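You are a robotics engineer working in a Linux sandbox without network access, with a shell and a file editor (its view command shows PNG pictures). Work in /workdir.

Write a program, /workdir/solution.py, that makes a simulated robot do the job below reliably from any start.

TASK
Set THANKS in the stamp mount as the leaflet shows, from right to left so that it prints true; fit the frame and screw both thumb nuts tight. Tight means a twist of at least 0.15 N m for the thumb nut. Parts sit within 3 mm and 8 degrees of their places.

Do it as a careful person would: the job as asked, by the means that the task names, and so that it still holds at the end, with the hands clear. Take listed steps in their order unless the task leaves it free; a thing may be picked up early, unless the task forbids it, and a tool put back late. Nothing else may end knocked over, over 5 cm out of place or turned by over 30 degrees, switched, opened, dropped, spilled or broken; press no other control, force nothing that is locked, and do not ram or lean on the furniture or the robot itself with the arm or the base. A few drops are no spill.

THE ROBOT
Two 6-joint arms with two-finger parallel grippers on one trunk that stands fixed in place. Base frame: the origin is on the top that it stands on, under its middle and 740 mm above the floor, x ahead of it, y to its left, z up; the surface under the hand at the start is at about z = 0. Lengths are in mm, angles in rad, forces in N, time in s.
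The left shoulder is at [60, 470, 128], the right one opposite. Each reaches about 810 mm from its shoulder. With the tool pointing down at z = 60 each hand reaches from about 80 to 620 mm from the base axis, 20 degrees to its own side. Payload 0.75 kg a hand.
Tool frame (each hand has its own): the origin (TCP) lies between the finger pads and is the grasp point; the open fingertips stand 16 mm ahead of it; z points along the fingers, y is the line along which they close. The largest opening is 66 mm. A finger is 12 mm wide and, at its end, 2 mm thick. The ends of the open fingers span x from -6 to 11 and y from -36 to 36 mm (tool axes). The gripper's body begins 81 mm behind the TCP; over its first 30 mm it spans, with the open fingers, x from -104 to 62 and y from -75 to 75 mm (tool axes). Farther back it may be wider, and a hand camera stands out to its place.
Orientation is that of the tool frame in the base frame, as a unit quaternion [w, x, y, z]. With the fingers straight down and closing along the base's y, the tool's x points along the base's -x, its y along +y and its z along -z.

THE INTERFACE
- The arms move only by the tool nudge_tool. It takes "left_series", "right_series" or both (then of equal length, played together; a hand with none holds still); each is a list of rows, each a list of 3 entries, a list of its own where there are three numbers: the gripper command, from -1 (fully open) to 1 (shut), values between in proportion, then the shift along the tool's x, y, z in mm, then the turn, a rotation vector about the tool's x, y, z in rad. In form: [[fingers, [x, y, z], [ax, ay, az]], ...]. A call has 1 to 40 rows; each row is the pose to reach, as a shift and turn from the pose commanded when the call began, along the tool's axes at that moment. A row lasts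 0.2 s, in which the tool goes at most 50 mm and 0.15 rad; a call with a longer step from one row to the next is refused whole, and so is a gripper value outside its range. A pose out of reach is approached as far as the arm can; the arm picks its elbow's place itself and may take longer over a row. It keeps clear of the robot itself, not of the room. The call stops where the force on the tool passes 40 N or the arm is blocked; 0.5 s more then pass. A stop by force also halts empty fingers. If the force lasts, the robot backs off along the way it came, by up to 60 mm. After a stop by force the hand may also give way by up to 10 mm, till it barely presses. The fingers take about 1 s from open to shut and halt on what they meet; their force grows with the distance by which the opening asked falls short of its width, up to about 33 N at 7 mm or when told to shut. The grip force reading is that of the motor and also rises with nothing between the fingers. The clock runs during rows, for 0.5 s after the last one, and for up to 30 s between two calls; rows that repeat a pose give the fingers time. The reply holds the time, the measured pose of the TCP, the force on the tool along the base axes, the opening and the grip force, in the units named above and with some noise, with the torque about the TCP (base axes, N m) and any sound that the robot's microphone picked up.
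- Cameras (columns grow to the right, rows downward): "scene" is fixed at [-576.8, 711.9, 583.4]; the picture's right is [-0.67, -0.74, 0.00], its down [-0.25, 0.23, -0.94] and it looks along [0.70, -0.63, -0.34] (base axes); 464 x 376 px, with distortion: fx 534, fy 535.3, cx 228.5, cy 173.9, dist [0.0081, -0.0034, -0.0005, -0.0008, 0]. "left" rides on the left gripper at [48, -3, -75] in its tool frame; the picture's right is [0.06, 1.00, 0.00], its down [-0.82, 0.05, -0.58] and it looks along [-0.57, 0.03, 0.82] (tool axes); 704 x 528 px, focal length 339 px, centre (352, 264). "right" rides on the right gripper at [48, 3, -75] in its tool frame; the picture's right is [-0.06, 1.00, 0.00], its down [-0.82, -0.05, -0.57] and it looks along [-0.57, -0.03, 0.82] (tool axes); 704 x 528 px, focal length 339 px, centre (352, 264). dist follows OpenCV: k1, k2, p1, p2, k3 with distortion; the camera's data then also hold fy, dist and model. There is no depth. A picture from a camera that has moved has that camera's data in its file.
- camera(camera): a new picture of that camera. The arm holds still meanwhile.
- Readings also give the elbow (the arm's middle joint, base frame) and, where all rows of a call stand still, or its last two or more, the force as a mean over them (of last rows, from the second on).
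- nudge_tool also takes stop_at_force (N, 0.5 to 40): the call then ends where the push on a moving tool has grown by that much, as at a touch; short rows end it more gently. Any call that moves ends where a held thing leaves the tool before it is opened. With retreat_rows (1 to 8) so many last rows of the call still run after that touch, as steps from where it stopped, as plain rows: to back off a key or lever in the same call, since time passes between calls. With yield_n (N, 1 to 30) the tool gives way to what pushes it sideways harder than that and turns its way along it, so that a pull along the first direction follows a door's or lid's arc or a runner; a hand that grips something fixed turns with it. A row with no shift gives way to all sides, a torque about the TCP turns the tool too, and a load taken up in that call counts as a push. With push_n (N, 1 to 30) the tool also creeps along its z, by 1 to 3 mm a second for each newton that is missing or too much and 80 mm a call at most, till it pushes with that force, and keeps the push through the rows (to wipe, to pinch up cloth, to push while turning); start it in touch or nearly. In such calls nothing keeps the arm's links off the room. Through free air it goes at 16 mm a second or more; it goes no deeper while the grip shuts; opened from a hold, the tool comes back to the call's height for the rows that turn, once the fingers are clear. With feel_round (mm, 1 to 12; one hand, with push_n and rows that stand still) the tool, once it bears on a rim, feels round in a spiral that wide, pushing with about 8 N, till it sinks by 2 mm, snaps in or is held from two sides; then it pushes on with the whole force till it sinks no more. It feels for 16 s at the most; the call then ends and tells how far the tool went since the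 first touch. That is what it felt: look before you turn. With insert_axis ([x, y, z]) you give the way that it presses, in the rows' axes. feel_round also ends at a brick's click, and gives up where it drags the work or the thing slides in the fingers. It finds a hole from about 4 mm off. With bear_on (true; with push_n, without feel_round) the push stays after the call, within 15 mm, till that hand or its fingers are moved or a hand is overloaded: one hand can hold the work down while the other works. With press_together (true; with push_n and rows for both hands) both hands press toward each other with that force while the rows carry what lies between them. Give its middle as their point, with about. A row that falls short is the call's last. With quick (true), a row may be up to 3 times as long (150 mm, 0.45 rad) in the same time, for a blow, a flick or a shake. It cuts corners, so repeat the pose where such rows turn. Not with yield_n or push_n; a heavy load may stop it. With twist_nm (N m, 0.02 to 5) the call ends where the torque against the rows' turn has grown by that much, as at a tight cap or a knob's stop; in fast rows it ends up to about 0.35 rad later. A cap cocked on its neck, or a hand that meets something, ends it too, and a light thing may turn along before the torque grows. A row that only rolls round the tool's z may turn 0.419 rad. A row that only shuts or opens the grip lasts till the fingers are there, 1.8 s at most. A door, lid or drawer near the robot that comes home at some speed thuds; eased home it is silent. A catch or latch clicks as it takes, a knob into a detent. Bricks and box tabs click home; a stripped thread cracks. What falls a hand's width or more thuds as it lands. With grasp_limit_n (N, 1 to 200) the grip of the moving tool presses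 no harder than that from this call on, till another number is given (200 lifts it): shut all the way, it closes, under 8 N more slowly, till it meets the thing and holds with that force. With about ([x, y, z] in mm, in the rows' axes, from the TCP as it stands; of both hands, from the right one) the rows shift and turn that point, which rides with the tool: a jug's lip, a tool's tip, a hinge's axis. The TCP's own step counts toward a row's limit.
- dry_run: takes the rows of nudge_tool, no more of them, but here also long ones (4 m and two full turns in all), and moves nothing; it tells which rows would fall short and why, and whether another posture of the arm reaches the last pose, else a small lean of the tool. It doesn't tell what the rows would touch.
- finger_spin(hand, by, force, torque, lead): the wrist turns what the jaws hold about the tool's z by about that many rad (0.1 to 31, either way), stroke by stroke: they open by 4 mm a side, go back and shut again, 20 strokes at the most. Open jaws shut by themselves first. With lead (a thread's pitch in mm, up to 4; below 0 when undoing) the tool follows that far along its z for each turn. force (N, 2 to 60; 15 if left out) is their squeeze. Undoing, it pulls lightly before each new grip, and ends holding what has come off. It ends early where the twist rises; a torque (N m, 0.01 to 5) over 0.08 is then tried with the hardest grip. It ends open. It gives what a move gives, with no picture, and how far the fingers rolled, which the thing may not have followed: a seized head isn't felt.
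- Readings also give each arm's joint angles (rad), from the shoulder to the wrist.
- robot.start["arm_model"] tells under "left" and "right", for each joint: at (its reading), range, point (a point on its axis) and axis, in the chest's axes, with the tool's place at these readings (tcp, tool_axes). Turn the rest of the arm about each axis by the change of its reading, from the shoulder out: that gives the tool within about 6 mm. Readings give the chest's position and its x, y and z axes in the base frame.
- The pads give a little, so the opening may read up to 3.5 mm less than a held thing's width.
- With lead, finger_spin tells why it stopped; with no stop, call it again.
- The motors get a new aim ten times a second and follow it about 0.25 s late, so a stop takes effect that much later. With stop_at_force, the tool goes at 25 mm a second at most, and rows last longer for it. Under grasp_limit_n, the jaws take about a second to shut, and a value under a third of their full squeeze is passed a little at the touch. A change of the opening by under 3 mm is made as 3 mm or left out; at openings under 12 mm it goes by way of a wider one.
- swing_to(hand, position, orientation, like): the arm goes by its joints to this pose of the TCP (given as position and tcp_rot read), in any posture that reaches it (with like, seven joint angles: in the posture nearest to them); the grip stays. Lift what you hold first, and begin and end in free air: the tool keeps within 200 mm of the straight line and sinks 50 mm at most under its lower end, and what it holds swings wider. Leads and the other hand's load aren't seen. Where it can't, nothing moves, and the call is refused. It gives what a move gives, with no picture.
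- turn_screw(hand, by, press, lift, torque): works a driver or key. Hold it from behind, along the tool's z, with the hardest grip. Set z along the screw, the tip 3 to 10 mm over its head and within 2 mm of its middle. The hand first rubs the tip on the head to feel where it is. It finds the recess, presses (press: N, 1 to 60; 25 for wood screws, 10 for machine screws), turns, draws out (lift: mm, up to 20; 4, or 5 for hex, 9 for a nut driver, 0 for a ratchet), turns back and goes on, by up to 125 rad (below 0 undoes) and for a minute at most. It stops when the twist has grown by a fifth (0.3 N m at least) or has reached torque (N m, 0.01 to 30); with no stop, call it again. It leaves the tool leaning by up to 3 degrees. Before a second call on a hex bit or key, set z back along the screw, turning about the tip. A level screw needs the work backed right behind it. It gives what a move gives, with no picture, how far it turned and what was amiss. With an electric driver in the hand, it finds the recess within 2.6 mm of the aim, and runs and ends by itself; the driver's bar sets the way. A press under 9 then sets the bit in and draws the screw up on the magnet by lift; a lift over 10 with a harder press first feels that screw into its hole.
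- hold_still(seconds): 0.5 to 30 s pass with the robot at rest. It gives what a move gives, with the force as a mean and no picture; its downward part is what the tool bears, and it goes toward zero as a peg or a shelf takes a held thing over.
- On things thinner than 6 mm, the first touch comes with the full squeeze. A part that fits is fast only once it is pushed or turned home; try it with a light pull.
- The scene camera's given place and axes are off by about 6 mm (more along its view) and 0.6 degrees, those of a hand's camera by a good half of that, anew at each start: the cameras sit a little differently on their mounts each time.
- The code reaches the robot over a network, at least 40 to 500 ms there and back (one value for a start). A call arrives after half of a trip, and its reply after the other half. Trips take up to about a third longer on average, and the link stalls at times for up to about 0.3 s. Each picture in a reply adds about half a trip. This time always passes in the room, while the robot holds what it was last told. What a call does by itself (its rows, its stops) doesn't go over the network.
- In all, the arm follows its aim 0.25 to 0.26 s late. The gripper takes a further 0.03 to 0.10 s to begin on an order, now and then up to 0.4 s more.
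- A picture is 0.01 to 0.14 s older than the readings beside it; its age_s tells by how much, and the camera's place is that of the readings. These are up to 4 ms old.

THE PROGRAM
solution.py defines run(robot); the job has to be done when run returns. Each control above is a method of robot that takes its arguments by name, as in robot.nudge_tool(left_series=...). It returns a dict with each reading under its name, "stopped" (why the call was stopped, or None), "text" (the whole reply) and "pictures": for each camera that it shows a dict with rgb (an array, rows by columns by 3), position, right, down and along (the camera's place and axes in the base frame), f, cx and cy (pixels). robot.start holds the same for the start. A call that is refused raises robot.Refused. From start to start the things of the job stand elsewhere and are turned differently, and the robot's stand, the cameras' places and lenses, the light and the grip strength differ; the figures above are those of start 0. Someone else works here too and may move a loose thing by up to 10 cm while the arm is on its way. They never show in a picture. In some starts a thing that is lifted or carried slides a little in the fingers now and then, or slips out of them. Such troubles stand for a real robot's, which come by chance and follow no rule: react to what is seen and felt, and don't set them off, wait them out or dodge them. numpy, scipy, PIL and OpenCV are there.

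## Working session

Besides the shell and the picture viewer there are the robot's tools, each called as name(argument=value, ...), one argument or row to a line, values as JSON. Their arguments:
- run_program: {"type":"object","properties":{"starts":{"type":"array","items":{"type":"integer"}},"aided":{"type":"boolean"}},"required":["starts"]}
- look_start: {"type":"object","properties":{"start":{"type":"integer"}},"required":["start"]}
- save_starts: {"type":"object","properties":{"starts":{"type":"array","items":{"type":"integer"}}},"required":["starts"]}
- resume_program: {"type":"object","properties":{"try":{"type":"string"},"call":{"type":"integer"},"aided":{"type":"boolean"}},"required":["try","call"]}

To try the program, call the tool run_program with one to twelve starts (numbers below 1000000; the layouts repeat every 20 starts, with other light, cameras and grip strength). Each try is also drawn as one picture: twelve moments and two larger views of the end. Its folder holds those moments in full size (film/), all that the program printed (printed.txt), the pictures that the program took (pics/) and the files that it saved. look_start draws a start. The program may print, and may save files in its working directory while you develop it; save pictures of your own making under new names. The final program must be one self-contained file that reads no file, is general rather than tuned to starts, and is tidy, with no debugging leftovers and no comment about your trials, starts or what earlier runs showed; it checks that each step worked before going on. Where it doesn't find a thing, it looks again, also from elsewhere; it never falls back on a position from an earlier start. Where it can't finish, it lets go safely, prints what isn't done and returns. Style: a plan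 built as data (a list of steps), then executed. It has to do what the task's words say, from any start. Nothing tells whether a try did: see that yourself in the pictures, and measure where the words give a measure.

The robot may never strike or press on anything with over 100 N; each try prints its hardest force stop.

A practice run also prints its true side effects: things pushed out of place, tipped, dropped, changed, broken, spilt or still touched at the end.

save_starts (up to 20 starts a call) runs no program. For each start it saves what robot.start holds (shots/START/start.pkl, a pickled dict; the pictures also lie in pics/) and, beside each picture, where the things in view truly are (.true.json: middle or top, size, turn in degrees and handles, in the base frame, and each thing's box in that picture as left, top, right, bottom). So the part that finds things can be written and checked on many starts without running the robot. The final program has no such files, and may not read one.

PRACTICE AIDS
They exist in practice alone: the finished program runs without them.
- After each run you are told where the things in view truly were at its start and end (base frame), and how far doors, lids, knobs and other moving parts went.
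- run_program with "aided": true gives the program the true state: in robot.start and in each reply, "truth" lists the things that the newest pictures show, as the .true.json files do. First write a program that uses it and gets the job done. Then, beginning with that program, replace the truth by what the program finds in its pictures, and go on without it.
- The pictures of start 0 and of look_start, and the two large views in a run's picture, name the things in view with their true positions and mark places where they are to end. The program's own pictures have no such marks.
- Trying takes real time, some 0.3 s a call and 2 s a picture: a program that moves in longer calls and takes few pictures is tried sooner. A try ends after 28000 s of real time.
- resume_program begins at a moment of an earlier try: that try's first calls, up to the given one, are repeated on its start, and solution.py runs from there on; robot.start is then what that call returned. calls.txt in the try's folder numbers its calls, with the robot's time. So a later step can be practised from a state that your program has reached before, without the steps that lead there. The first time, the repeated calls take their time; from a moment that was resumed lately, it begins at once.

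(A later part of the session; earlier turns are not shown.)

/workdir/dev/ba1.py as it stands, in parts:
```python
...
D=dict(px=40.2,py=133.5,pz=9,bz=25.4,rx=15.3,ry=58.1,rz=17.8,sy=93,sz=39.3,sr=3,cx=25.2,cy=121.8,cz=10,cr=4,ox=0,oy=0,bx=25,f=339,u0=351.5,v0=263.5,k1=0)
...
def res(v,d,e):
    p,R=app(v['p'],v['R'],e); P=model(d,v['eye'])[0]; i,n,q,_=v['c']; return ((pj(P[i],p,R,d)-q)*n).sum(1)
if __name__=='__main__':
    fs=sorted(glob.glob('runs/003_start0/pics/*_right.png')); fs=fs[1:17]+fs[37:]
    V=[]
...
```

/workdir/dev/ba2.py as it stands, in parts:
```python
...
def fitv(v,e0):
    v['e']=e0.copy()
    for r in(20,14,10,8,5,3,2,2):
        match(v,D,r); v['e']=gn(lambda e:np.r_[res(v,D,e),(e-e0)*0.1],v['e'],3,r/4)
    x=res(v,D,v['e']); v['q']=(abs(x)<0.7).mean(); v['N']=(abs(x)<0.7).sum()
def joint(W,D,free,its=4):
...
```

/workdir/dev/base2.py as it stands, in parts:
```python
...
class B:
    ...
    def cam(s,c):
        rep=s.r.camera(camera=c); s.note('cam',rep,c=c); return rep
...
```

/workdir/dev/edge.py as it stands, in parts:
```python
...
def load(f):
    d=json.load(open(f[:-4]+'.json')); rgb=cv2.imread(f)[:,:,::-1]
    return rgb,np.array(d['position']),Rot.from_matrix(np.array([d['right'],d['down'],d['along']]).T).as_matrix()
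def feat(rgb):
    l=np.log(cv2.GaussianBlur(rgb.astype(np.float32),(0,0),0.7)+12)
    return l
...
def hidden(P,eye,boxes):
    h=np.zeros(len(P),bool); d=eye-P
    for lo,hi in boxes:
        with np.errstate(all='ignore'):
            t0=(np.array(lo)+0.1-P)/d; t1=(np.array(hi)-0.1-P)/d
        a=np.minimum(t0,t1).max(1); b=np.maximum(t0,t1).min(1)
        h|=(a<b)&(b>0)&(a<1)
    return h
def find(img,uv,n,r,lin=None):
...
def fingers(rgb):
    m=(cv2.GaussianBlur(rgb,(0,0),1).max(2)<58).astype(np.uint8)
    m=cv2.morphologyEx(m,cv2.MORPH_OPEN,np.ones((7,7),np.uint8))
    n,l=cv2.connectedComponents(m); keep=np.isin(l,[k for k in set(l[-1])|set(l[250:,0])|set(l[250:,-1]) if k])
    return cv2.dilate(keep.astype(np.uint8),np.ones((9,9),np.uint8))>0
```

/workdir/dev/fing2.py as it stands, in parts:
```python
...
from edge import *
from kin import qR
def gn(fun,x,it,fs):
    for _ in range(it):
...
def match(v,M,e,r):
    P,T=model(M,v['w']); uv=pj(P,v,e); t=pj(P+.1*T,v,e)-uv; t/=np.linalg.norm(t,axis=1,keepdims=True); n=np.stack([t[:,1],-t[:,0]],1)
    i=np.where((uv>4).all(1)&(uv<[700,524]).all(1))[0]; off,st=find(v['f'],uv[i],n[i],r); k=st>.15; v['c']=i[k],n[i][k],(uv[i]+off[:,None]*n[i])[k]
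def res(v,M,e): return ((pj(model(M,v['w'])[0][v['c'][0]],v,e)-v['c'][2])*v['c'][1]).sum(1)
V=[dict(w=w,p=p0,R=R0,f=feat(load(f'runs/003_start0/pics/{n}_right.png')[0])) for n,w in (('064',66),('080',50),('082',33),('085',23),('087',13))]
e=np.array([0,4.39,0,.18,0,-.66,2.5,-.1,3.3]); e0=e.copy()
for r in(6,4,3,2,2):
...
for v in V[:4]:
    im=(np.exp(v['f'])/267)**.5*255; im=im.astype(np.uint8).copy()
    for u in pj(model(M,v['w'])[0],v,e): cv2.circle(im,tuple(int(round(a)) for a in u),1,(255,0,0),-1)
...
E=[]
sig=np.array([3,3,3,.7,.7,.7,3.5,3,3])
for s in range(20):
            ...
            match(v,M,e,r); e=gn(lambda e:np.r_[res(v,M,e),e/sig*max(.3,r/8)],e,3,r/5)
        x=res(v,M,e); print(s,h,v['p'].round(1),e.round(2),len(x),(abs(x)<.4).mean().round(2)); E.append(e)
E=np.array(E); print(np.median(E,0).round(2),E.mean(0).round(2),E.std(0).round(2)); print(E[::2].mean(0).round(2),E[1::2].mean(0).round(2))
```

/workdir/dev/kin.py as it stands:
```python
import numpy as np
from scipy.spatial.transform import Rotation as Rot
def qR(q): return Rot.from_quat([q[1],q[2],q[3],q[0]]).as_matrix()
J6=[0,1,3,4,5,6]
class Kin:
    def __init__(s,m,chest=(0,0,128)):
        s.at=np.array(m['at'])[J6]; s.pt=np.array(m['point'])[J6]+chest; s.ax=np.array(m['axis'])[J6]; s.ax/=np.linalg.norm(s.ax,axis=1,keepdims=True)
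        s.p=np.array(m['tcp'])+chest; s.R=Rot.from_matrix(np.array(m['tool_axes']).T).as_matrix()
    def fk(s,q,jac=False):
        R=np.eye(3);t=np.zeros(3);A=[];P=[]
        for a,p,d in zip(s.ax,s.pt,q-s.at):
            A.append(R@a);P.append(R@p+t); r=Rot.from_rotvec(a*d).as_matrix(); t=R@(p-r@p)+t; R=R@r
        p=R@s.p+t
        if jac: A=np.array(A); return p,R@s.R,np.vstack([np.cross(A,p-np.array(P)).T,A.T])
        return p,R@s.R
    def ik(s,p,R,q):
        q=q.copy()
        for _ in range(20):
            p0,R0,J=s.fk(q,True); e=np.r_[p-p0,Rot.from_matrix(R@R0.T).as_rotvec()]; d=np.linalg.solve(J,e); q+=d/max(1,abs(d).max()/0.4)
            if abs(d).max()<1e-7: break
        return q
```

View /workdir/dev/m1.png

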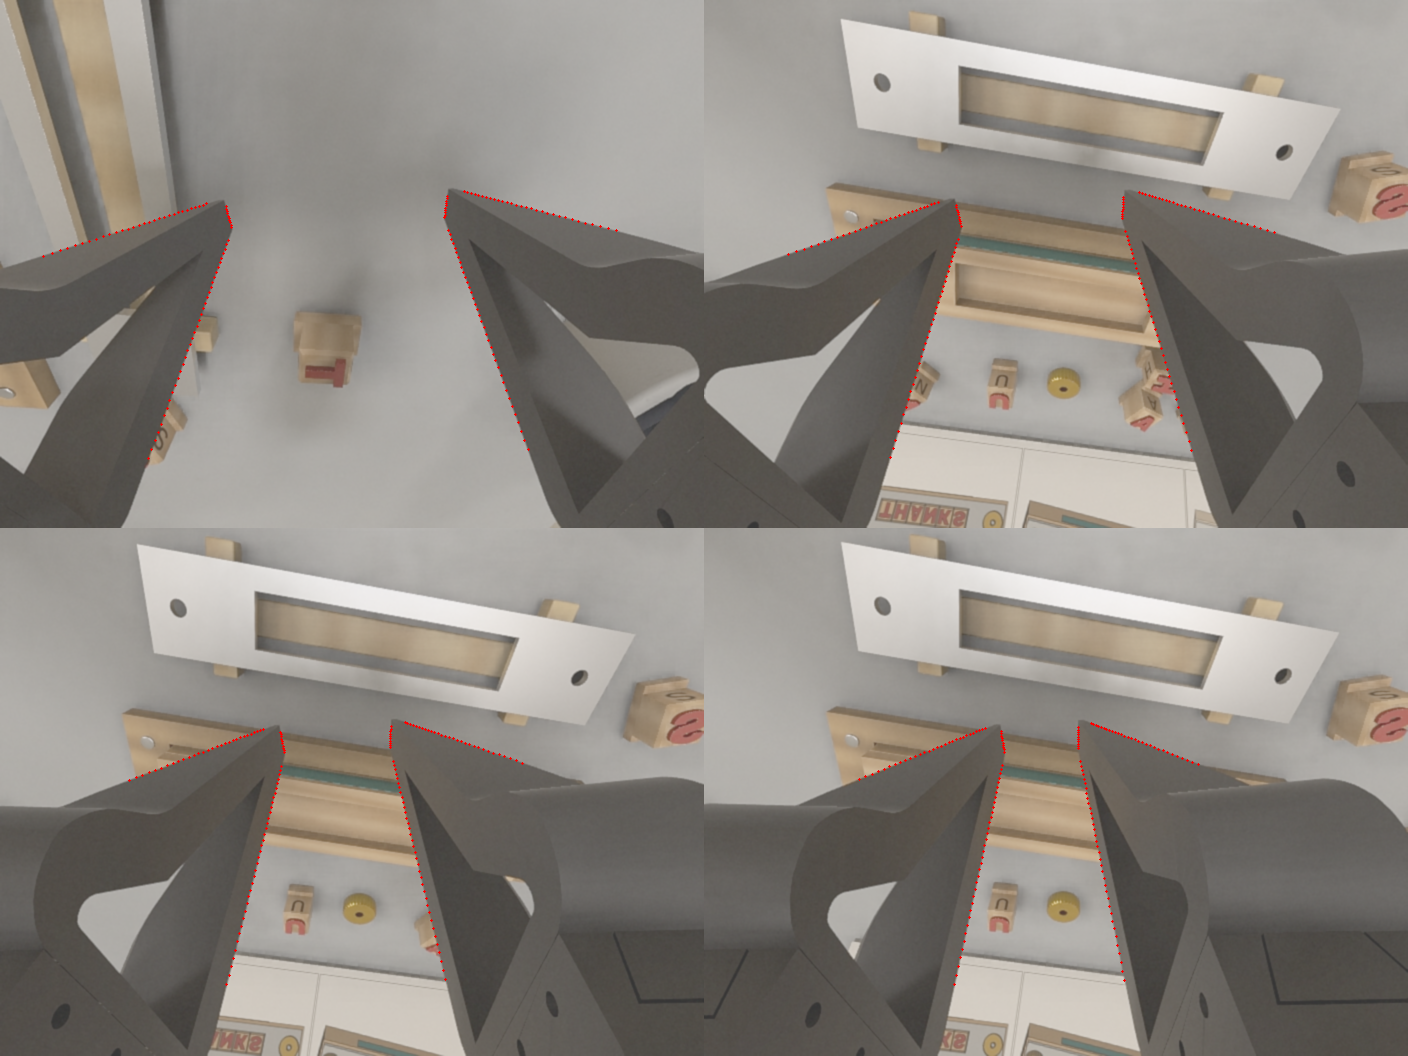

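```bash
cd /workdir; cat > dev/ba3.py <<'E'
import sys,glob,pickle; sys.path.insert(0,'dev')
import edge
from ba2 import *
import ba1
for run,sl in (('runs/003_start0',slice(1,17)),('runs/005_start18',slice(1,22))):
  for gam in (0,1,2.2):
    D0=dict(D)
    fs=sorted(glob.glob(run+'/pics/*_right.png'))[sl]
    V=[];e0=np.array([0,0,0,-3,3,0.])
    for f in fs:
        rgb,p,R=load(f); v=dict(n=f[-13:-10],rgb=rgb,f=feat(rgb),m=fingers(rgb),p=p-[335,-70,0],R=R); V.append(v)
        fitv(v,e0)
        if len(V)==1: e0=v['e']*[0,0,1,1,1,1]
        if gam: v['f']=cv2.GaussianBlur((rgb.astype(np.float32)/110)**gam/gam,(0,0),0.7)
    W=[v for v in V if v['q']>0.7]
    print(run,gam,len(W))
    joint(W,D,['f','u0','v0','k1','ox','oy'],5)
    joint(W,D,N,6)
    D.update(D0)
E
time python3 dev/ba3.py
```

```text
runs/003_start0 0 16
{'f': 341.534, 'u0': 351.451, 'v0': 266.708, 'k1': -0.001, 'ox': -0.062, 'oy': 0.018} 0.1268972381949393
{'px': 39.98, 'py': 132.973, 'pz': 9.267, 'bz': 25.093, 'rx': 15.482, 'ry': 57.878, 'rz': 17.7, 'sy': 92.116, 'sz': 40.06, 'sr': 2.924, 'cx': 25.039, 'cy': 121.112, 'cz': 10.325, 'cr': 3.648, 'ox': -0.079, 'oy': 0.018, 'bx': 25.041, 'f': 340.403, 'u0': 351.265, 'v0': 265.509, 'k1': -0.001} 0.12264188379048072
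runs/003_start0 1 16
{'f': 343.553, 'u0': 350.832, 'v0': 267.531, 'k1': -0.002, 'ox': -0.019, 'oy': 0.012} 0.13120669126510748
{'px': 39.98, 'py': 132.992, 'pz': 9.53, 'bz': 25.322, 'rx': 15.526, 'ry': 57.95, 'rz': 17.683, 'sy': 92.158, 'sz': 40.087, 'sr': 2.953, 'cx': 25.09, 'cy': 121.159, 'cz': 10.606, 'cr': 3.599, 'ox': -0.067, 'oy': 0.013, 'bx': 25.009, 'f': 341.014, 'u0': 350.976, 'v0': 265.562, 'k1': -0.002} 0.11241326853633227
runs/003_start0 2.2 16
{'f': 343.778, 'u0': 350.476, 'v0': 266.894, 'k1': -0.003, 'ox': 0.008, 'oy': 0.003} 0.1479530632495899
{'px': 39.932, 'py': 133.015, 'pz': 9.915, 'bz': 25.658, 'rx': 15.548, 'ry': 57.985, 'rz': 17.97, 'sy': 92.163, 'sz': 40.332, 'sr': 2.968, 'cx': 25.116, 'cy': 121.205, 'cz': 10.987, 'cr': 3.591, 'ox': -0.054, 'oy': 0.011, 'bx': 24.998, 'f': 339.925, 'u0': 350.928, 'v0': 263.955, 'k1': -0.002} 0.11797206103800445
runs/005_start18 0 21
{'f': 335.684, 'u0': 351.29, 'v0': 265.214, 'k1': -0.002, 'ox': -0.227, 'oy': 0.021} 0.23338305950166433
{'px': 39.89, 'py': 132.856, 'pz': 8.796, 'bz': 24.635, 'rx': 15.348, 'ry': 57.646, 'rz': 17.725, 'sy': 91.981, 'sz': 39.893, 'sr': 2.778, 'cx': 24.884, 'cy': 120.861, 'cz': 10.002, 'cr': 3.702, 'ox': -0.234, 'oy': 0.005, 'bx': 25.098, 'f': 337.941, 'u0': 351.539, 'v0': 265.862, 'k1': -0.001} 0.18437753617763064
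runs/005_start18 1 21
{'f': 340.879, 'u0': 351.213, 'v0': 266.747, 'k1': -0.001, 'ox': -0.14, 'oy': 0.029} 0.15316942334175598
{'px': 39.948, 'py': 132.913, 'pz': 9.316, 'bz': 25.115, 'rx': 15.438, 'ry': 57.804, 'rz': 17.758, 'sy': 92.063, 'sz': 40.128, 'sr': 2.88, 'cx': 24.996, 'cy': 120.979, 'cz': 10.398, 'cr': 3.637, 'ox': -0.172, 'oy': 0.022, 'bx': 25.034, 'f': 339.753, 'u0': 351.093, 'v0': 265.989, 'k1': -0.001} 0.1407151222229105
runs/005_start18 2.2 21
{'f': 344.323, 'u0': 351.118, 'v0': 267.281, 'k1': -0.001, 'ox': -0.068, 'oy': 0.041} 0.17353891581297132
{'px': 39.996, 'py': 132.922, 'pz': 9.826, 'bz': 25.538, 'rx': 15.545, 'ry': 57.971, 'rz': 17.779, 'sy': 92.16, 'sz': 40.292, 'sr': 2.969, 'cx': 25.107, 'cy': 121.087, 'cz': 10.798, 'cr': 3.611, 'ox': -0.121, 'oy': 0.013, 'bx': 24.978, 'f': 341.308, 'u0': 350.863, 'v0': 265.825, 'k1': -0.001} 0.12727525830269507
real	1m33.577s
user	1m33.197s
sys	0m1.064s
```

```bash
cd /workdir; cat > dev/prof.py <<'E'
import sys,pickle; sys.path.insert(0,'dev')
from edge import *
# edge profile across the outer finger edge for several cameras
for s,h in ((0,'right'),(4,'left'),(8,'right'),(18,'right'),(19,'right'),(7,'left')):
    st=pickle.load(open(f'shots/{s}/start.pkl','rb')); g=st['pictures'][h]['rgb'].astype(np.float32)[...,1]
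    pts=[]
    for u in range(90,200):
        col=g[170:300,u]; k=np.where(col<(col[:10].mean()+35)/2)[0]
        if len(k): pts.append((u,170+k[0]))
    pts=np.array(pts,float); a=np.polyfit(pts[:,0],pts[:,1],1)
    us=np.arange(90,200,0.37); offs=np.arange(-6,6.1,1)
    pr=[cv2.remap(g,us[None].astype(np.float32),(np.polyval(a,us)+o-.5)[None].astype(np.float32),cv2.INTER_CUBIC).mean() for o in offs]
    print(s,h,np.round(pr).astype(int),np.round(-np.diff(pr)).astype(int))
E
python3 dev/prof.py
```

```text
0 right [124 124 124 124 127 137  78  28  32  34  34  34  33] [ 0  0  0 -3 -9 59 50 -4 -2  1  0  0]
4 left [119 119 119 119 120 110  79  45  34  35  35  36  36] [ 0  1 -1 -1 11 31 33 11 -1  0 -1 -1]
8 right [203 203 203 205 202 175 121  72  55  56  57  57  56] [ 0  0 -2  3 27 54 49 17 -1 -1  0  0]
18 right [157 157 158 158 158 153 138 112  84  61  47  43  42] [ 0  0 -1  0  5 15 25 28 24 14  4  0]
19 right [114 114 114 115 117 109  76  38  25  28  28  28  28] [ 0  0 -1 -2  8 33 39 12 -3  0  0  0]
7 left [88 90 90 88 85 83 81 79 77 75 74 72 69] [-1  0  2  3  2  2  3  2  2  2  2  3]
```

```bash
cd /workdir; cat > dev/ba4.py <<'E'
import sys,glob,pickle; sys.path.insert(0,'dev')
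import edge
from ba2 import *
import ba1
D['asp']=1.
def pj(P,p,R,d):
    q=(P-p)@R; x=q[:,:2]/q[:,2:]; return d['f']*x*[1,d['asp']]*(1+d['k1']*(x**2).sum(1,keepdims=True))+[d['u0'],d['v0']]
ba1.pj=pj
G=[n for n in N if n not in('f','u0','v0','k1')]
for run,sl in (('runs/003_start0',slice(1,17)),('runs/005_start18',slice(1,22))):
    D0=dict(D)
    fs=sorted(glob.glob(run+'/pics/*_right.png'))[sl]
    V=[];e0=np.array([0,0,0,-3,3,0.])
    for f in fs:
        rgb,p,R=load(f); v=dict(n=f[-13:-10],rgb=rgb,f=feat(rgb),m=fingers(rgb),p=p-[335,-70,0],R=R); V.append(v)
        fitv(v,e0)
        if len(V)==1: e0=v['e']*[0,0,1,1,1,1]
        v['f']=cv2.GaussianBlur((rgb.astype(np.float32)/110),(0,0),0.7)
    W=[v for v in V if v['q']>0.7]
    print(run,len(W))
    joint(W,D,G,6)
    for g in range(9):
        r=np.concatenate([res(v,D,v['e'])[v['c'][3]==g] for v in W]); print('  group',g,len(r),np.median(r).round(2),np.median(abs(r)).round(2))
    joint(W,D,N+['asp'],6)
    D.update(D0)
E
time python3 dev/ba4.py
```

```text
runs/003_start0 16
{'px': 40.021, 'py': 133.035, 'pz': 9.626, 'bz': 25.421, 'rx': 15.533, 'ry': 57.978, 'rz': 17.797, 'sy': 92.136, 'sz': 40.209, 'sr': 2.947, 'cx': 25.097, 'cy': 121.186, 'cz': 10.703, 'cr': 3.594, 'ox': -0.078, 'oy': -0.003, 'bx': 25.019} 0.11251138523220608
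  group 0 1464 -0.01 0.13
  group 1 286 0.06 0.15
  group 2 1727 0.0 0.08
  group 3 995 -0.01 0.09
  group 4 706 0.05 0.17
  group 5 323 0.01 0.37
  group 6 225 -0.04 0.15
  group 7 92 -0.53 0.59
  group 8 96 -0.0 0.33
{'px': 39.987, 'py': 133.0, 'pz': 9.532, 'bz': 25.278, 'rx': 15.525, 'ry': 57.952, 'rz': 17.663, 'sy': 92.144, 'sz': 39.999, 'sr': 2.954, 'cx': 25.089, 'cy': 121.165, 'cz': 10.62, 'cr': 3.585, 'ox': -0.077, 'oy': 0.022, 'bx': 25.007, 'f': 340.014, 'u0': 351.026, 'v0': 264.287, 'k1': -0.001, 'asp': 1.001} 0.11021868884562974
runs/005_start18 21
{'px': 40.002, 'py': 132.942, 'pz': 9.276, 'bz': 25.068, 'rx': 15.466, 'ry': 57.81, 'rz': 17.771, 'sy': 92.053, 'sz': 40.039, 'sr': 2.881, 'cx': 25.022, 'cy': 121.003, 'cz': 10.366, 'cr': 3.631, 'ox': -0.126, 'oy': -0.007, 'bx': 25.072} 0.1467523872852231
  group 0 1937 -0.02 0.15
  group 1 561 0.02 0.11
  group 2 2373 0.01 0.1
  group 3 1353 -0.04 0.16
  group 4 913 0.08 0.25
  group 5 480 0.02 0.38
  group 6 346 -0.03 0.26
  group 7 141 -0.6 0.65
  group 8 136 -0.03 0.28
{'px': 39.951, 'py': 132.915, 'pz': 9.318, 'bz': 25.132, 'rx': 15.44, 'ry': 57.801, 'rz': 17.773, 'sy': 92.055, 'sz': 40.159, 'sr': 2.883, 'cx': 24.982, 'cy': 120.978, 'cz': 10.401, 'cr': 3.632, 'ox': -0.17, 'oy': 0.02, 'bx': 25.037, 'f': 340.011, 'u0': 351.093, 'v0': 266.271, 'k1': -0.001, 'asp': 1.0} 0.1398359015584027
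real	0m39.124s
user	0m38.774s
sys	0m0.756s
```

```bash
cd /workdir
python3 - <<'E'
import re
s=open('/workdir/dev/fing2.py').read()
s=s.replace("from kin import qR","from kin import qR\nfeat=lambda rgb:cv2.GaussianBlur(rgb.astype(np.float32)/110,(0,0),.7)")
s=s.replace("2.5,-.1,3.3]); e0","0,0,0]); e0").replace("sig=np.array([3,3,3,.7,.7,.7,3.5,3,3])","sig=np.array([3,3,3,.7,.7,.7,.01,.01,.01])")
s=s.replace("im=(np.exp(v['f'])/267)**.5*255","im=(v['f']*110/255)**.5*255").replace("k=st>.15","k=st>.1")
s=s.replace("print(s,h,v['p'].round(1),e.round(2),len(x),(abs(x)<.4).mean().round(2));","print(s,h,e[:6].round(2),len(x),(abs(x)<.4).mean().round(2),np.median(abs(x)).round(2));")
open('/workdir/dev/fing2.py','w').write(s)
E
python3 dev/fing2.py
```

```text
[-0.    4.35 -0.    0.1  -0.   -0.71  0.    0.    0.  ] [-2.890e+00  2.000e-02 -2.018e+01  4.860e+00 -1.500e-01  1.818e+01
 -9.000e-02  1.846e+01  7.790e+00  2.320e+00  1.294e+01  1.462e+01] 0.064
[-0.    4.33  0.    0.09 -0.   -0.71 -0.   -0.    0.  ] [-2.860e+00  1.000e-02 -2.015e+01  4.850e+00 -1.500e-01  1.819e+01
 -5.000e-02  1.855e+01  7.700e+00  2.560e+00  1.298e+01  1.458e+01] 0.06
[ 0.    4.34 -0.    0.09  0.   -0.71 -0.   -0.    0.  ] [-2.860e+00  1.000e-02 -2.015e+01  4.850e+00 -1.500e-01  1.817e+01
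 -4.000e-02  1.856e+01  7.690e+00  2.570e+00  1.298e+01  1.458e+01] 0.058
[ 0.    4.34 -0.    0.09  0.   -0.71 -0.   -0.    0.  ] [-2.860e+00  1.000e-02 -2.016e+01  4.850e+00 -1.500e-01  1.817e+01
 -4.000e-02  1.857e+01  7.690e+00  2.580e+00  1.298e+01  1.458e+01] 0.057
[ 0.    4.34 -0.    0.09  0.   -0.71 -0.   -0.    0.  ] [-2.860e+00  1.000e-02 -2.016e+01  4.850e+00 -1.500e-01  1.816e+01
 -4.000e-02  1.857e+01  7.690e+00  2.580e+00  1.298e+01  1.459e+01] 0.057
0 left [ 1.11 -2.58  7.62 -0.45  0.02  0.44] 152 0.99 0.04
0 right [-0.07  4.07 -0.01  0.06  0.07 -0.71] 152 1.0 0.04
1 left [ 4.13  0.93  0.13 -0.08  0.05 -0.45] 152 0.99 0.04
1 right [-1.7   2.44  4.37 -0.23  0.41  0.33] 152 0.99 0.05
2 left [-4.48  1.71  6.98 -0.3   0.25 -0.51] 151 1.0 0.06
2 right [ 0.91 -3.71 -0.71  0.5   0.01  0.23] 151 0.99 0.06
3 left [-3.01 -1.68  0.39  0.5  -0.03 -0.22] 150 0.97 0.06
3 right [ 2.73 -3.7  -0.78  0.29  0.59  0.2 ] 152 1.0 0.05
4 left [-2.54  2.61  5.92  0.44  0.26  0.02] 146 0.97 0.09
4 right [-5.32 -3.94  1.84  0.15 -0.26  0.61] 151 0.99 0.05
5 left [-4.26 -2.16  5.05  0.06  0.34 -0.08] 152 1.0 0.05
5 right [-1.35 -2.39  1.55 -0.04  0.63  0.72] 152 0.99 0.04
6 left [ 0.87 -1.13 -0.6   0.29 -1.23  0.05] 152 0.99 0.05
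6 right [ 0.23 -0.44 -3.06  0.1   0.14  0.23] 152 1.0 0.04
7 left [-1.65 -0.56  9.55 -0.1   0.04 -0.33] 151 0.99 0.05
7 right [ 1.38 -4.49 -1.28  0.46 -0.07  0.31] 152 0.99 0.05
8 left [-3.   -2.76  6.4  -0.37  0.2  -0.55] 152 0.98 0.06
8 right [-0.3   2.52  3.73  0.57  0.11  0.26] 151 0.95 0.09
9 left [-3.58 -2.64  7.21  0.89  0.46 -0.2 ] 151 0.99 0.04
9 right [-0.73 -0.8  -3.14 -0.13  0.13  0.73] 151 0.99 0.05
10 left [-1.13  0.76  1.93  0.07 -1.32  0.43] 151 0.98 0.08
10 right [-1.37 -2.26  3.39  0.1  -0.22  0.12] 151 0.99 0.08
11 left [-1.49  1.78  7.75 -0.57  0.27 -1.41] 149 0.99 0.06
11 right [ 1.52 -1.08 -1.43  0.65  0.22 -0.05] 150 0.99 0.05
12 left [ 0.8   2.97  0.48 -0.73  0.5  -0.37] 152 1.0 0.04
12 right [-1.72  2.15  3.63  0.57  0.5  -0.19] 151 0.99 0.06
13 left [ 1.64 -1.66  2.8   0.05  0.34 -0.48] 152 0.99 0.04
13 right [ 0.46 -0.15 -0.27  0.53  0.    0.04] 152 0.98 0.04
14 left [ 1.02 -1.72  2.77 -0.08  0.41 -0.31] 151 0.99 0.08
14 right [-1.69 -0.33 -2.26 -0.23 -0.27  0.49] 150 0.99 0.04
15 left [-3.1  -1.59  0.01 -0.05  0.29  0.41] 151 0.99 0.06
15 right [-2.69  3.55  6.48 -0.34  0.64 -0.11] 152 0.99 0.04
16 left [-1.46 -0.53  4.03 -0.11 -0.91 -0.67] 152 0.99 0.05
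16 right [ 4.48 -0.54 -2.11  0.19 -0.01  0.52] 152 0.99 0.1
17 left [-3.05 -2.54  6.35 -0.51 -0.31  0.39] 152 0.98 0.06
17 right [-1.34  1.92  3.01  0.25  0.11 -0.27] 149 0.99 0.04
18 left [-2.77  0.28  5.09 -0.09 -0.22 -0.73] 152 1.0 0.04
18 right [ 0.98  2.72 -6.39 -0.01  0.18  1.18] 151 0.99 0.09
19 left [ 1.65  1.66  3.06 -0.6   0.61 -1.06] 152 1.0 0.03
19 right [-5.59  0.25  8.68 -0.04  0.69  0.36] 151 0.99 0.07
[-1.34 -0.54  2.78  0.02  0.14  0.03  0.   -0.    0.  ] [-0.89 -0.33  2.45  0.04  0.09 -0.02  0.    0.    0.  ] [2.35 2.24 3.7  0.37 0.44 0.52 0.   0.   0.  ]
[-1.21 -0.44  4.15 -0.09  0.   -0.28  0.   -0.    0.  ] [-0.56 -0.21  0.76  0.17  0.18  0.25  0.    0.    0.  ]
```

```bash
cd /workdir
python3 - <<'E'
import cv2,numpy as np,glob,json
ims=[]
for f in sorted(glob.glob('runs/003_start0/pics/*_right.png'))[17:32]+['runs/005_start18/pics/%s_left.png'%n for n in('166','168','186','189','226','228','206','209','204')]:
    im=cv2.imread(f); g=cv2.GaussianBlur(im.astype(np.float32),(0,0),5); r=np.abs((g[...,0]+g[...,2])/2-g[...,1]); r[300:]*=.7; r[:,:200]=0; r[:,500:]=0
    v,u=np.unravel_index(r.argmax(),r.shape); c=cv2.getRectSubPix(im,(130,130),(float(u),float(v-8)))
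    c=(255*np.clip(c/200.,0,1)**.8).astype(np.uint8); c=cv2.resize(c,None,fx=2.3,fy=2.3,interpolation=cv2.INTER_CUBIC)[::-1,::-1].copy(); cv2.putText(c,f[-13:-4],(2,12),0,.45,(0,255,0)); ims.append(c)
cv2.imwrite('dev/m1.png',np.vstack([np.hstack(ims[i:i+6]) for i in range(0,24,6)]))
E
```

```text
(no output)
```

View /workdir/dev/m1.png

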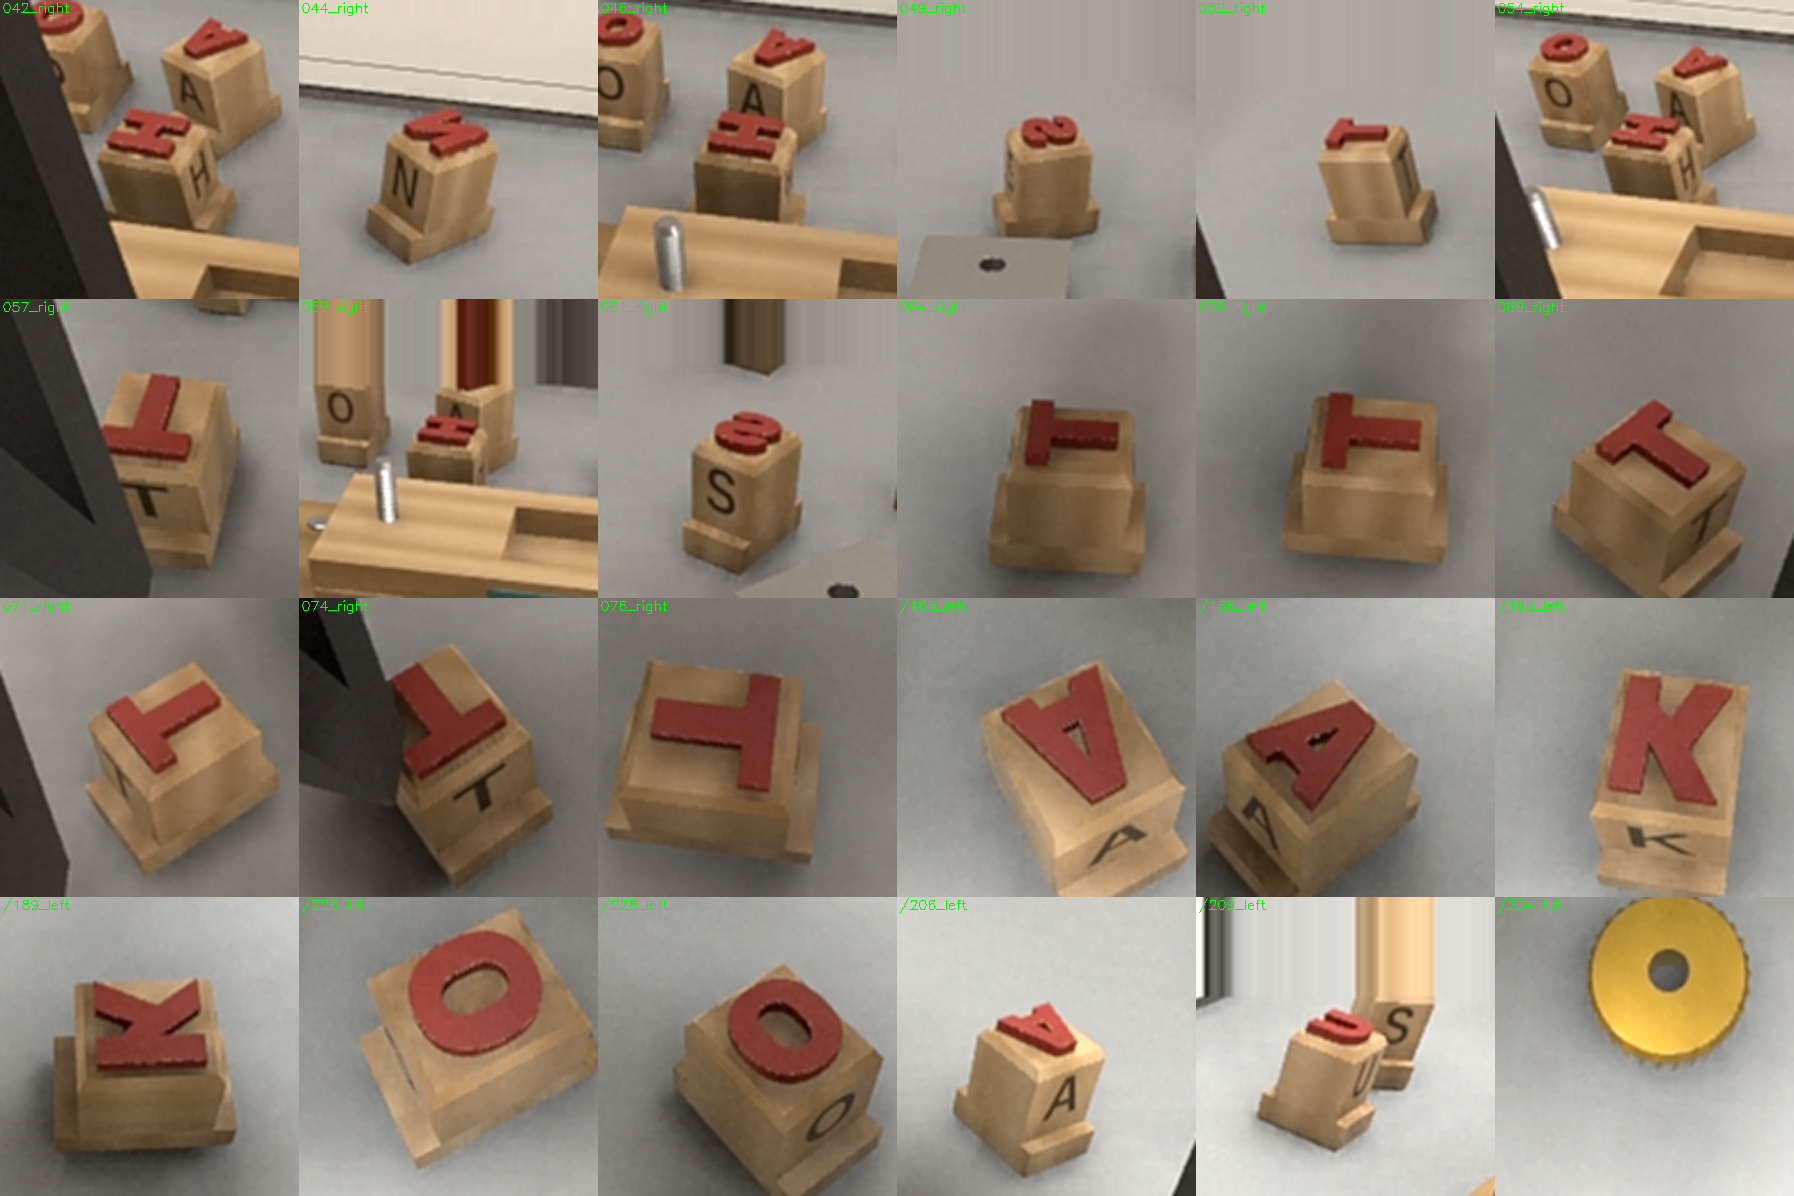

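```bash
mkdir -p /workdir/src; cd /workdir; cat > src/a_geom.py <<'E'
import itertools

import cv2
import numpy as np
from scipy.spatial.transform import Rotation


# ---------------------------------------------------------------- geometry (mm, rad, 4 x 4 poses)

def spin(vector):
    return cv2.Rodrigues(np.asarray(vector, float))[0]


def turn_between(a, b):
    """The rotation vector that takes the axes of pose a to those of pose b."""
    return Rotation.from_matrix(b[:3, :3] @ a[:3, :3].T).as_rotvec()


def pose(position=(0, 0, 0), axes=np.eye(3)):
    result = np.eye(4)
    result[:3, :3], result[:3, 3] = axes, position
    return result


def upright(position, yaw):
    return pose(position, spin((0, 0, yaw)))


def yaw_of(place):
    return np.arctan2(place[1, 0] - place[0, 1], place[0, 0] + place[1, 1])


def tilt_of(place):
    return np.arccos(np.clip(place[2, 2], -1, 1))


def moved(place, shift=(0, 0, 0), turn=(0, 0, 0)):
    """The pose shifted and turned about its own origin, along the outer axes."""
    return pose(place[:3, 3] + shift, spin(turn) @ place[:3, :3])


def carry(place, points):
    return np.asarray(points, float) @ place[:3, :3].T + place[:3, 3]


def unit(vectors):
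    return vectors / np.maximum(np.linalg.norm(vectors, axis=-1, keepdims=True), 1e-9)


def grid(*axes):
    return np.array(list(itertools.product(*axes)), float)


def around(reach, step):
    return np.arange(-int(reach / step), int(reach / step) + 1) * step


inverse, norm = np.linalg.inv, np.linalg.norm
DOWN = np.diag([-1.0, 1.0, -1.0])
UP = np.array([0.0, 0.0, 1.0])
E
cat > dev/shapefit.py <<'E'
# fit the block body from close-ups (no letters), then rectify the tops
import sys,glob,pickle,json; sys.path.insert(0,'dev')
exec(open('src/a_geom.py').read())
from edge import hidden,find,fingers,load
C=np.array([351.5,263.5])
def pj(P,cam): q=(P-cam[:3,3])@cam[:3,:3]; return 339*q[:,:2]/q[:,2:]+C
def model(d):
    P=[];T=[];G=[]
    def L(a,b,n,g):
        a=np.array(a,float);b=np.array(b,float);t=np.linspace(.12,.88,n)[:,None];P.append(a+t*(b-a));T.append(np.tile(unit(b-a),(n,1)));G.extend([g]*n)
    x,fy,by,fz,bz,c,tz=9.5,15,d['by'],d['fz'],d['bz'],d['c'],d['tz']
    for s in(-1,1):
        L((s*x,-fy,0),(s*x,fy,0),12,0);L((-x,s*fy,0),(x,s*fy,0),8,0);L((-x,s*fy,fz),(x,s*fy,fz),8,1)
        L((s*x,-by,bz),(s*x,by,bz),10,2);L((-x,s*by,bz),(x,s*by,bz),8,3)
        L((s*(x-d['cx']),-by+c,tz),(s*(x-d['cx']),by-c,tz),10,4);L((-x+c,s*(by-c),tz),(x-c,s*(by-c),tz),8,5)
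        L((-x,s*by,fz),(x,s*by,fz),8,6)
        for t in(-1,1): L((s*x,t*fy,0),(s*x,t*fy,fz),3,7);L((s*x,t*by,fz),(s*x,t*by,bz),7,8);L((s*x,t*by,fz),(s*x,t*fy,fz),2,9)
    return np.vstack(P),np.vstack(T),np.array(G),[((-x,-fy,0),(x,fy,fz)),((-x,-by,0),(x,by,bz)),((-x+d['cx'],-by+c,0),(x-d['cx'],by-c,tz))]
def gn(fun,x,it,fs):
    for _ in range(it):
        r=fun(x); J=np.stack([(fun(x+1e-4*e)-r)/1e-4 for e in np.eye(len(x))],1); w=1/(1+(r/fs)**2); x=x-np.linalg.solve(J.T@(w[:,None]*J)+1e-6*np.eye(len(x)),J.T@(w*r))
    return x
def P_(v,e): return moved(v['T'],e[:3],e[3:]/100)
def match(v,d,r,mod=model):
    T=P_(v,v['e']); P,t,G,B=mod(d); eye=carry(inverse(T),v['cam'][:3,3]); uv=pj(carry(T,P),v['cam']); tt=unit(pj(carry(T,P+.1*t),v['cam'])-uv); n=np.stack([tt[:,1],-tt[:,0]],1)
    ok=~hidden(P,eye,B)&(uv>4).all(1)&(uv<[700,524]).all(1); ii=np.clip(uv.round().astype(int),0,[703,527]); ok&=~v['m'][ii[:,1],ii[:,0]]
    i=np.where(ok)[0]; off,st=find(v['f'],uv[i],n[i],r); k=st>.025; v['c']=(i[k],n[i][k],(uv[i]+off[:,None]*n[i])[k],G[i][k])
def res(v,d,e,mod=model):
    i,n,q,_=v['c']; return ((pj(carry(P_(v,e),mod(d)[0][i]),v['cam'])-q)*n).sum(1)
def prep(rgb,p,R):
    f=cv2.GaussianBlur(rgb.astype(np.float32)/110,(0,0),.6); rho=((f[...,0]+f[...,2])/2-f[...,1])/(f.mean(2)+.05)
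    return dict(rgb=rgb,f=f,rho=rho,cam=pose(p,R),m=fingers(rgb)|(cv2.dilate((rho>.25).astype(np.uint8),np.ones((7,7)))>0))
def ray(v,u,z): d=v['cam'][:3,:3]@np.r_[(u-C)/339,1]; return v['cam'][:3,3]+d*(z-v['cam'][2,3])/d[2]
def views():
    V=[]
    L=[(kw,rep) for k,kw,rep in pickle.load(open('runs/005_start18/log.pkl','rb')) if k=='cam' and 'block' in kw.get('name','')]
    for kw,rep in L:
        p=rep['pictures'][kw['c']]; v=prep(p['rgb'],np.array(p['position']),Rotation.from_matrix(np.array([p['right'],p['down'],p['along']]).T).as_matrix()); v.update(name=kw['name'][7].upper(),t=kw['t'],h=kw['c']); V.append(v)
    for n in('064','066','069','071','076'):
        v=prep(*load(f'runs/003_start0/pics/{n}_right.png')); v.update(name='T',t=dict(centre=[159,-1,14],yaw=92),h='r0'); V.append(v)
    for v in V:
        n,l,st,ce=cv2.connectedComponentsWithStats((v['rho']>.3).astype(np.uint8)); c=[ray(v,ce[k],28) for k in range(1,n) if st[k,4]>200]
        c=min(c,key=lambda c:norm(c[:2]-v['t']['centre'][:2])); v['T']=upright((c[0],c[1],0),np.radians(v['t']['yaw'])); v['e']=np.zeros(6)
    return V
def joint(W,D,free,its,mod=model,r=2,pri=np.array([0,0,0,.1,.1,0])):
    for it in range(its):
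        H=np.zeros((len(free)+6*len(W),)*2);g=np.zeros(len(H));a=[]
        for k,v in enumerate(W):
            match(v,D,r,mod); rr=res(v,D,v['e'],mod); a.append(rr)
            J=np.stack([(res(v,{**D,n:D[n]+1e-4},v['e'],mod)-rr)/1e-4 for n in free]+[(res(v,D,v['e']+1e-4*e,mod)-rr)/1e-4 for e in np.eye(6)],1)
            w=1/(1+(rr/(.15*r))**2); ix=np.r_[np.arange(len(free)),len(free)+6*k+np.arange(6)]; H[np.ix_(ix,ix)]+=J.T@(w[:,None]*J); g[ix]+=J.T@(w*rr)
            j=ix[-6:]; H[j,j]+=pri**2; g[j]+=pri**2*v['e']
        d=-np.linalg.solve(H+1e-4*np.eye(len(H)),g)
        for n,x in zip(free,d): D[n]+=x
        for k,v in enumerate(W): v['e']=v['e']+d[len(free)+6*k:][:6]
    print({k:round(float(D[k]),2) for k in free},np.median(abs(np.concatenate(a))).round(3))
def sheet(V,D,mod=model,S=130,cols=8,sc=1.8):
    ims=[]
    for v in V:
        c=pj(carry(P_(v,v['e']),[[0,0,14]]),v['cam'])[0].round(); im=cv2.resize(cv2.getRectSubPix(v['rgb'],(S+1,S+1),tuple(c)),None,fx=sc,fy=sc,interpolation=cv2.INTER_CUBIC)
        for u in pj(carry(P_(v,v['e']),mod(D)[0][v['c'][0]]),v['cam']): cv2.circle(im,tuple(((u-c+S/2+.5)*sc-.5).round().astype(int).tolist()),1,(0,255,255),-1)
        ims.append(im[:,:,::-1])
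    ims+=[ims[0]*0]*(-len(ims)%cols); cv2.imwrite('dev/m1.png',np.vstack([np.hstack(ims[i:i+cols]) for i in range(0,len(ims),cols)]))
if __name__=='__main__':
    D=dict(by=11.5,fz=7,bz=24,c=1.8,cx=1.5,tz=26); V=views()
    for v in V:
        best=None
        for z in(-10,-5,0,5):
          for dy in(-2,0,2):
            for a in (-7,0,7):
                eye=v['cam'][:3,3]; d=carry(v['T'],[0,0,28])-eye; e0=np.r_[d/d[2]*z+v['T'][:3,1]*dy,0,0,a]; v['e']=e0.copy()
                for r in(5,3,2): match(v,D,r); v['e']=gn(lambda e:np.r_[res(v,D,e),(e-e0)*[.05,.05,.1,.15,.15,.03]],v['e'],2,r/4)
                s=(abs(res(v,D,v['e']))<.6).sum()
                if best is None or s>best[0]: best=(s,v['e'].copy())
        v['e']=best[1]; match(v,D,2); print(v['name'],v['h'],best[0],len(v['c'][0]),v['e'].round(1))
    joint(V,D,list(D),6,r=3); joint(V,D,list(D),6)
    for g in range(10):
        r=np.concatenate([res(v,D,v['e'])[v['c'][3]==g] for v in V]); print('  group',g,len(r),np.median(r).round(2),np.median(abs(r)).round(2))
    for v in V: print(v['name'],v['h'],v['e'].round(1))
    sheet(V,D); pickle.dump((D,[(v['T'],v['e']) for v in V]),open('dev/blk.pkl','wb'))
E
time python3 dev/shapefit.py
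```

```text
T right 76 121 [  1.6   0.1 -10.4   2.5  -0.9  -6.6]
T right 78 111 [  2.    3.9 -10.    2.2  -1.1  -8.6]
T right 80 122 [ 2.2 -5.1 -7.8 -2.2 -2.2 -8.1]
H right 71 99 [  5.   -0.4 -15.4   5.4   2.7  -8.3]
H right 66 95 [ 4.1  4.1 -9.4  3.1 -2.4 -8. ]
H right 71 105 [  4.1  -5.6 -10.5  -0.5  -1.2  -9. ]
A left 99 136 [ 0.3 -0.7  3.6 -1.9 -4.9 -7.7]
A left 82 126 [ 0.6 -0.4  0.9  1.7 -2.8 -6.9]
A left 81 126 [ 0.8 -0.8  1.1  1.1 -4.8 -6.3]
N right 54 81 [ 3.3  0.6 -7.1  3.1 -3.5 -9.8]
N right 67 107 [ 2.9  4.5 -9.4  3.8 -0.2 -8. ]
N right 74 110 [ 2.8 -3.6 -8.4  1.3 -0.8 -8. ]
K left 86 122 [ 2.5 -0.6 -1.7 -3.1 -8.1 -8.5]
K left 89 127 [ 1.8 -0.6  1.2  0.2 -2.8 -7.6]
K left 65 108 [ 5.2 -3.1 -7.2  3.3 -5.3 -5.9]
S right 63 109 [ 4.7 -1.4 -8.7  1.2 -2.9 -8.6]
S right 79 117 [  4.4   4.4 -10.4   1.1  -4.3  -8.7]
S right 82 121 [ 4.  -4.6 -7.6  0.5 -4.4 -6.9]
O left 78 109 [ 1.7  0.3  1.3  1.6 -4.5 -5.9]
O left 77 121 [ 1.1  0.9 -0.1  2.3 -3.3 -6. ]
O left 71 117 [ 1.3 -0.4  0.4 -0.4 -2.3 -6.6]
U right 76 103 [ 3.3  0.  -6.3  0.9 -0.9 -8.4]
U right 71 106 [  4.1   5.  -10.6   2.7  -0.5  -9.1]
U right 75 111 [ 3.6 -5.2 -8.5 -0.5 -2.7 -7.9]
T r0 81 108 [ 2.   1.3  1.8  8.4 -1.3  1.8]
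T r0 77 113 [ 2.1  1.7  1.8  7.9 -1.2  1.7]
T r0 79 121 [1.9 1.6 1.6 7.7 0.4 2.3]
T r0 83 120 [ 2.3  1.6  1.6  6.9 -1.2  1.8]
T r0 83 121 [ 1.8  0.3 -1.4  3.1  2.2  0.8]
{'by': 11.05, 'fz': 6.38, 'bz': 22.29, 'c': 1.3, 'cx': 1.02, 'tz': 24.51} 0.212
{'by': 11.02, 'fz': 6.39, 'bz': 22.26, 'c': 1.3, 'cx': 1.03, 'tz': 24.44} 0.164
  group 0 463 0.01 0.12
  group 1 297 0.01 0.13
  group 2 398 0.0 0.16
  group 3 389 0.03 0.21
  group 4 375 0.0 0.17
  group 5 308 -0.01 0.22
  group 6 168 -0.07 0.3
  group 7 228 -0.02 0.18
  group 8 520 -0.0 0.13
  group 9 163 -0.02 0.18
T right [ 1.2 -0.1 -6.5  1.2 -1.7 -8.2]
T right [ 1.6  3.2 -7.   0.7 -1.8 -8.5]
T right [ 1.6 -4.5 -6.4  0.8 -2.1 -8. ]
H right [  4.7  -0.5 -14.    3.8   3.5  -8.5]
H right [ 3.8  3.6 -7.6  0.2 -1.7 -9. ]
H right [ 3.5 -4.8 -7.5  0.2 -1.5 -9.1]
A left [ 0.4 -0.5  3.5  2.  -2.6 -6.4]
A left [ 0.3 -0.9  3.3  1.2 -2.5 -6.2]
A left [ 0.   0.   3.6  2.3 -2.9 -6.6]
N right [ 2.9  0.4 -4.8  2.1 -3.7 -9.8]
N right [ 2.4  3.5 -5.1  2.6 -0.6 -9.7]
N right [ 2.3 -2.9 -5.4  2.3 -0.7 -8.9]
K left [ 1.8 -0.6  3.7 -1.6 -8.5 -8.6]
K left [ 1.5 -0.9  3.1 -0.2 -2.7 -7.6]
K left [ 2.7 -1.4 -0.3  2.5 -2.3 -7.4]
S right [ 4.1 -1.6 -5.4 -0.8 -2.9 -9.7]
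S right [ 3.3  3.8 -6.8  1.2 -1.3 -8.4]
S right [ 3.3 -4.5 -6.5  1.  -0.9 -8.8]
O left [ 1.4  0.2  2.3  1.2 -5.2 -6.2]
O left [ 0.7  0.2  3.   0.9 -3.2 -6.7]
O left [ 0.8  0.5  2.9  1.6 -3.1 -6.5]
U right [ 3.2  0.1 -5.5  2.  -1.6 -8.3]
U right [ 3.5  4.  -6.6  1.5 -1.8 -9. ]
U right [ 3.1 -4.3 -6.   1.3 -1.2 -9.2]
T r0 [ 2.1 -1.   4.1  3.5 -1.4  1.6]
T r0 [ 2.   0.7  2.9  3.5 -1.4  1.4]
T r0 [ 2.5  0.5  3.2  3.9 -1.4  1.5]
T r0 [ 2.1  0.8  2.8  3.7 -1.2  1.4]
T r0 [ 2.1  1.1  2.5  4.5 -0.8  1.4]
real	1m41.735s
user	1m40.600s
sys	0m1.073s
```

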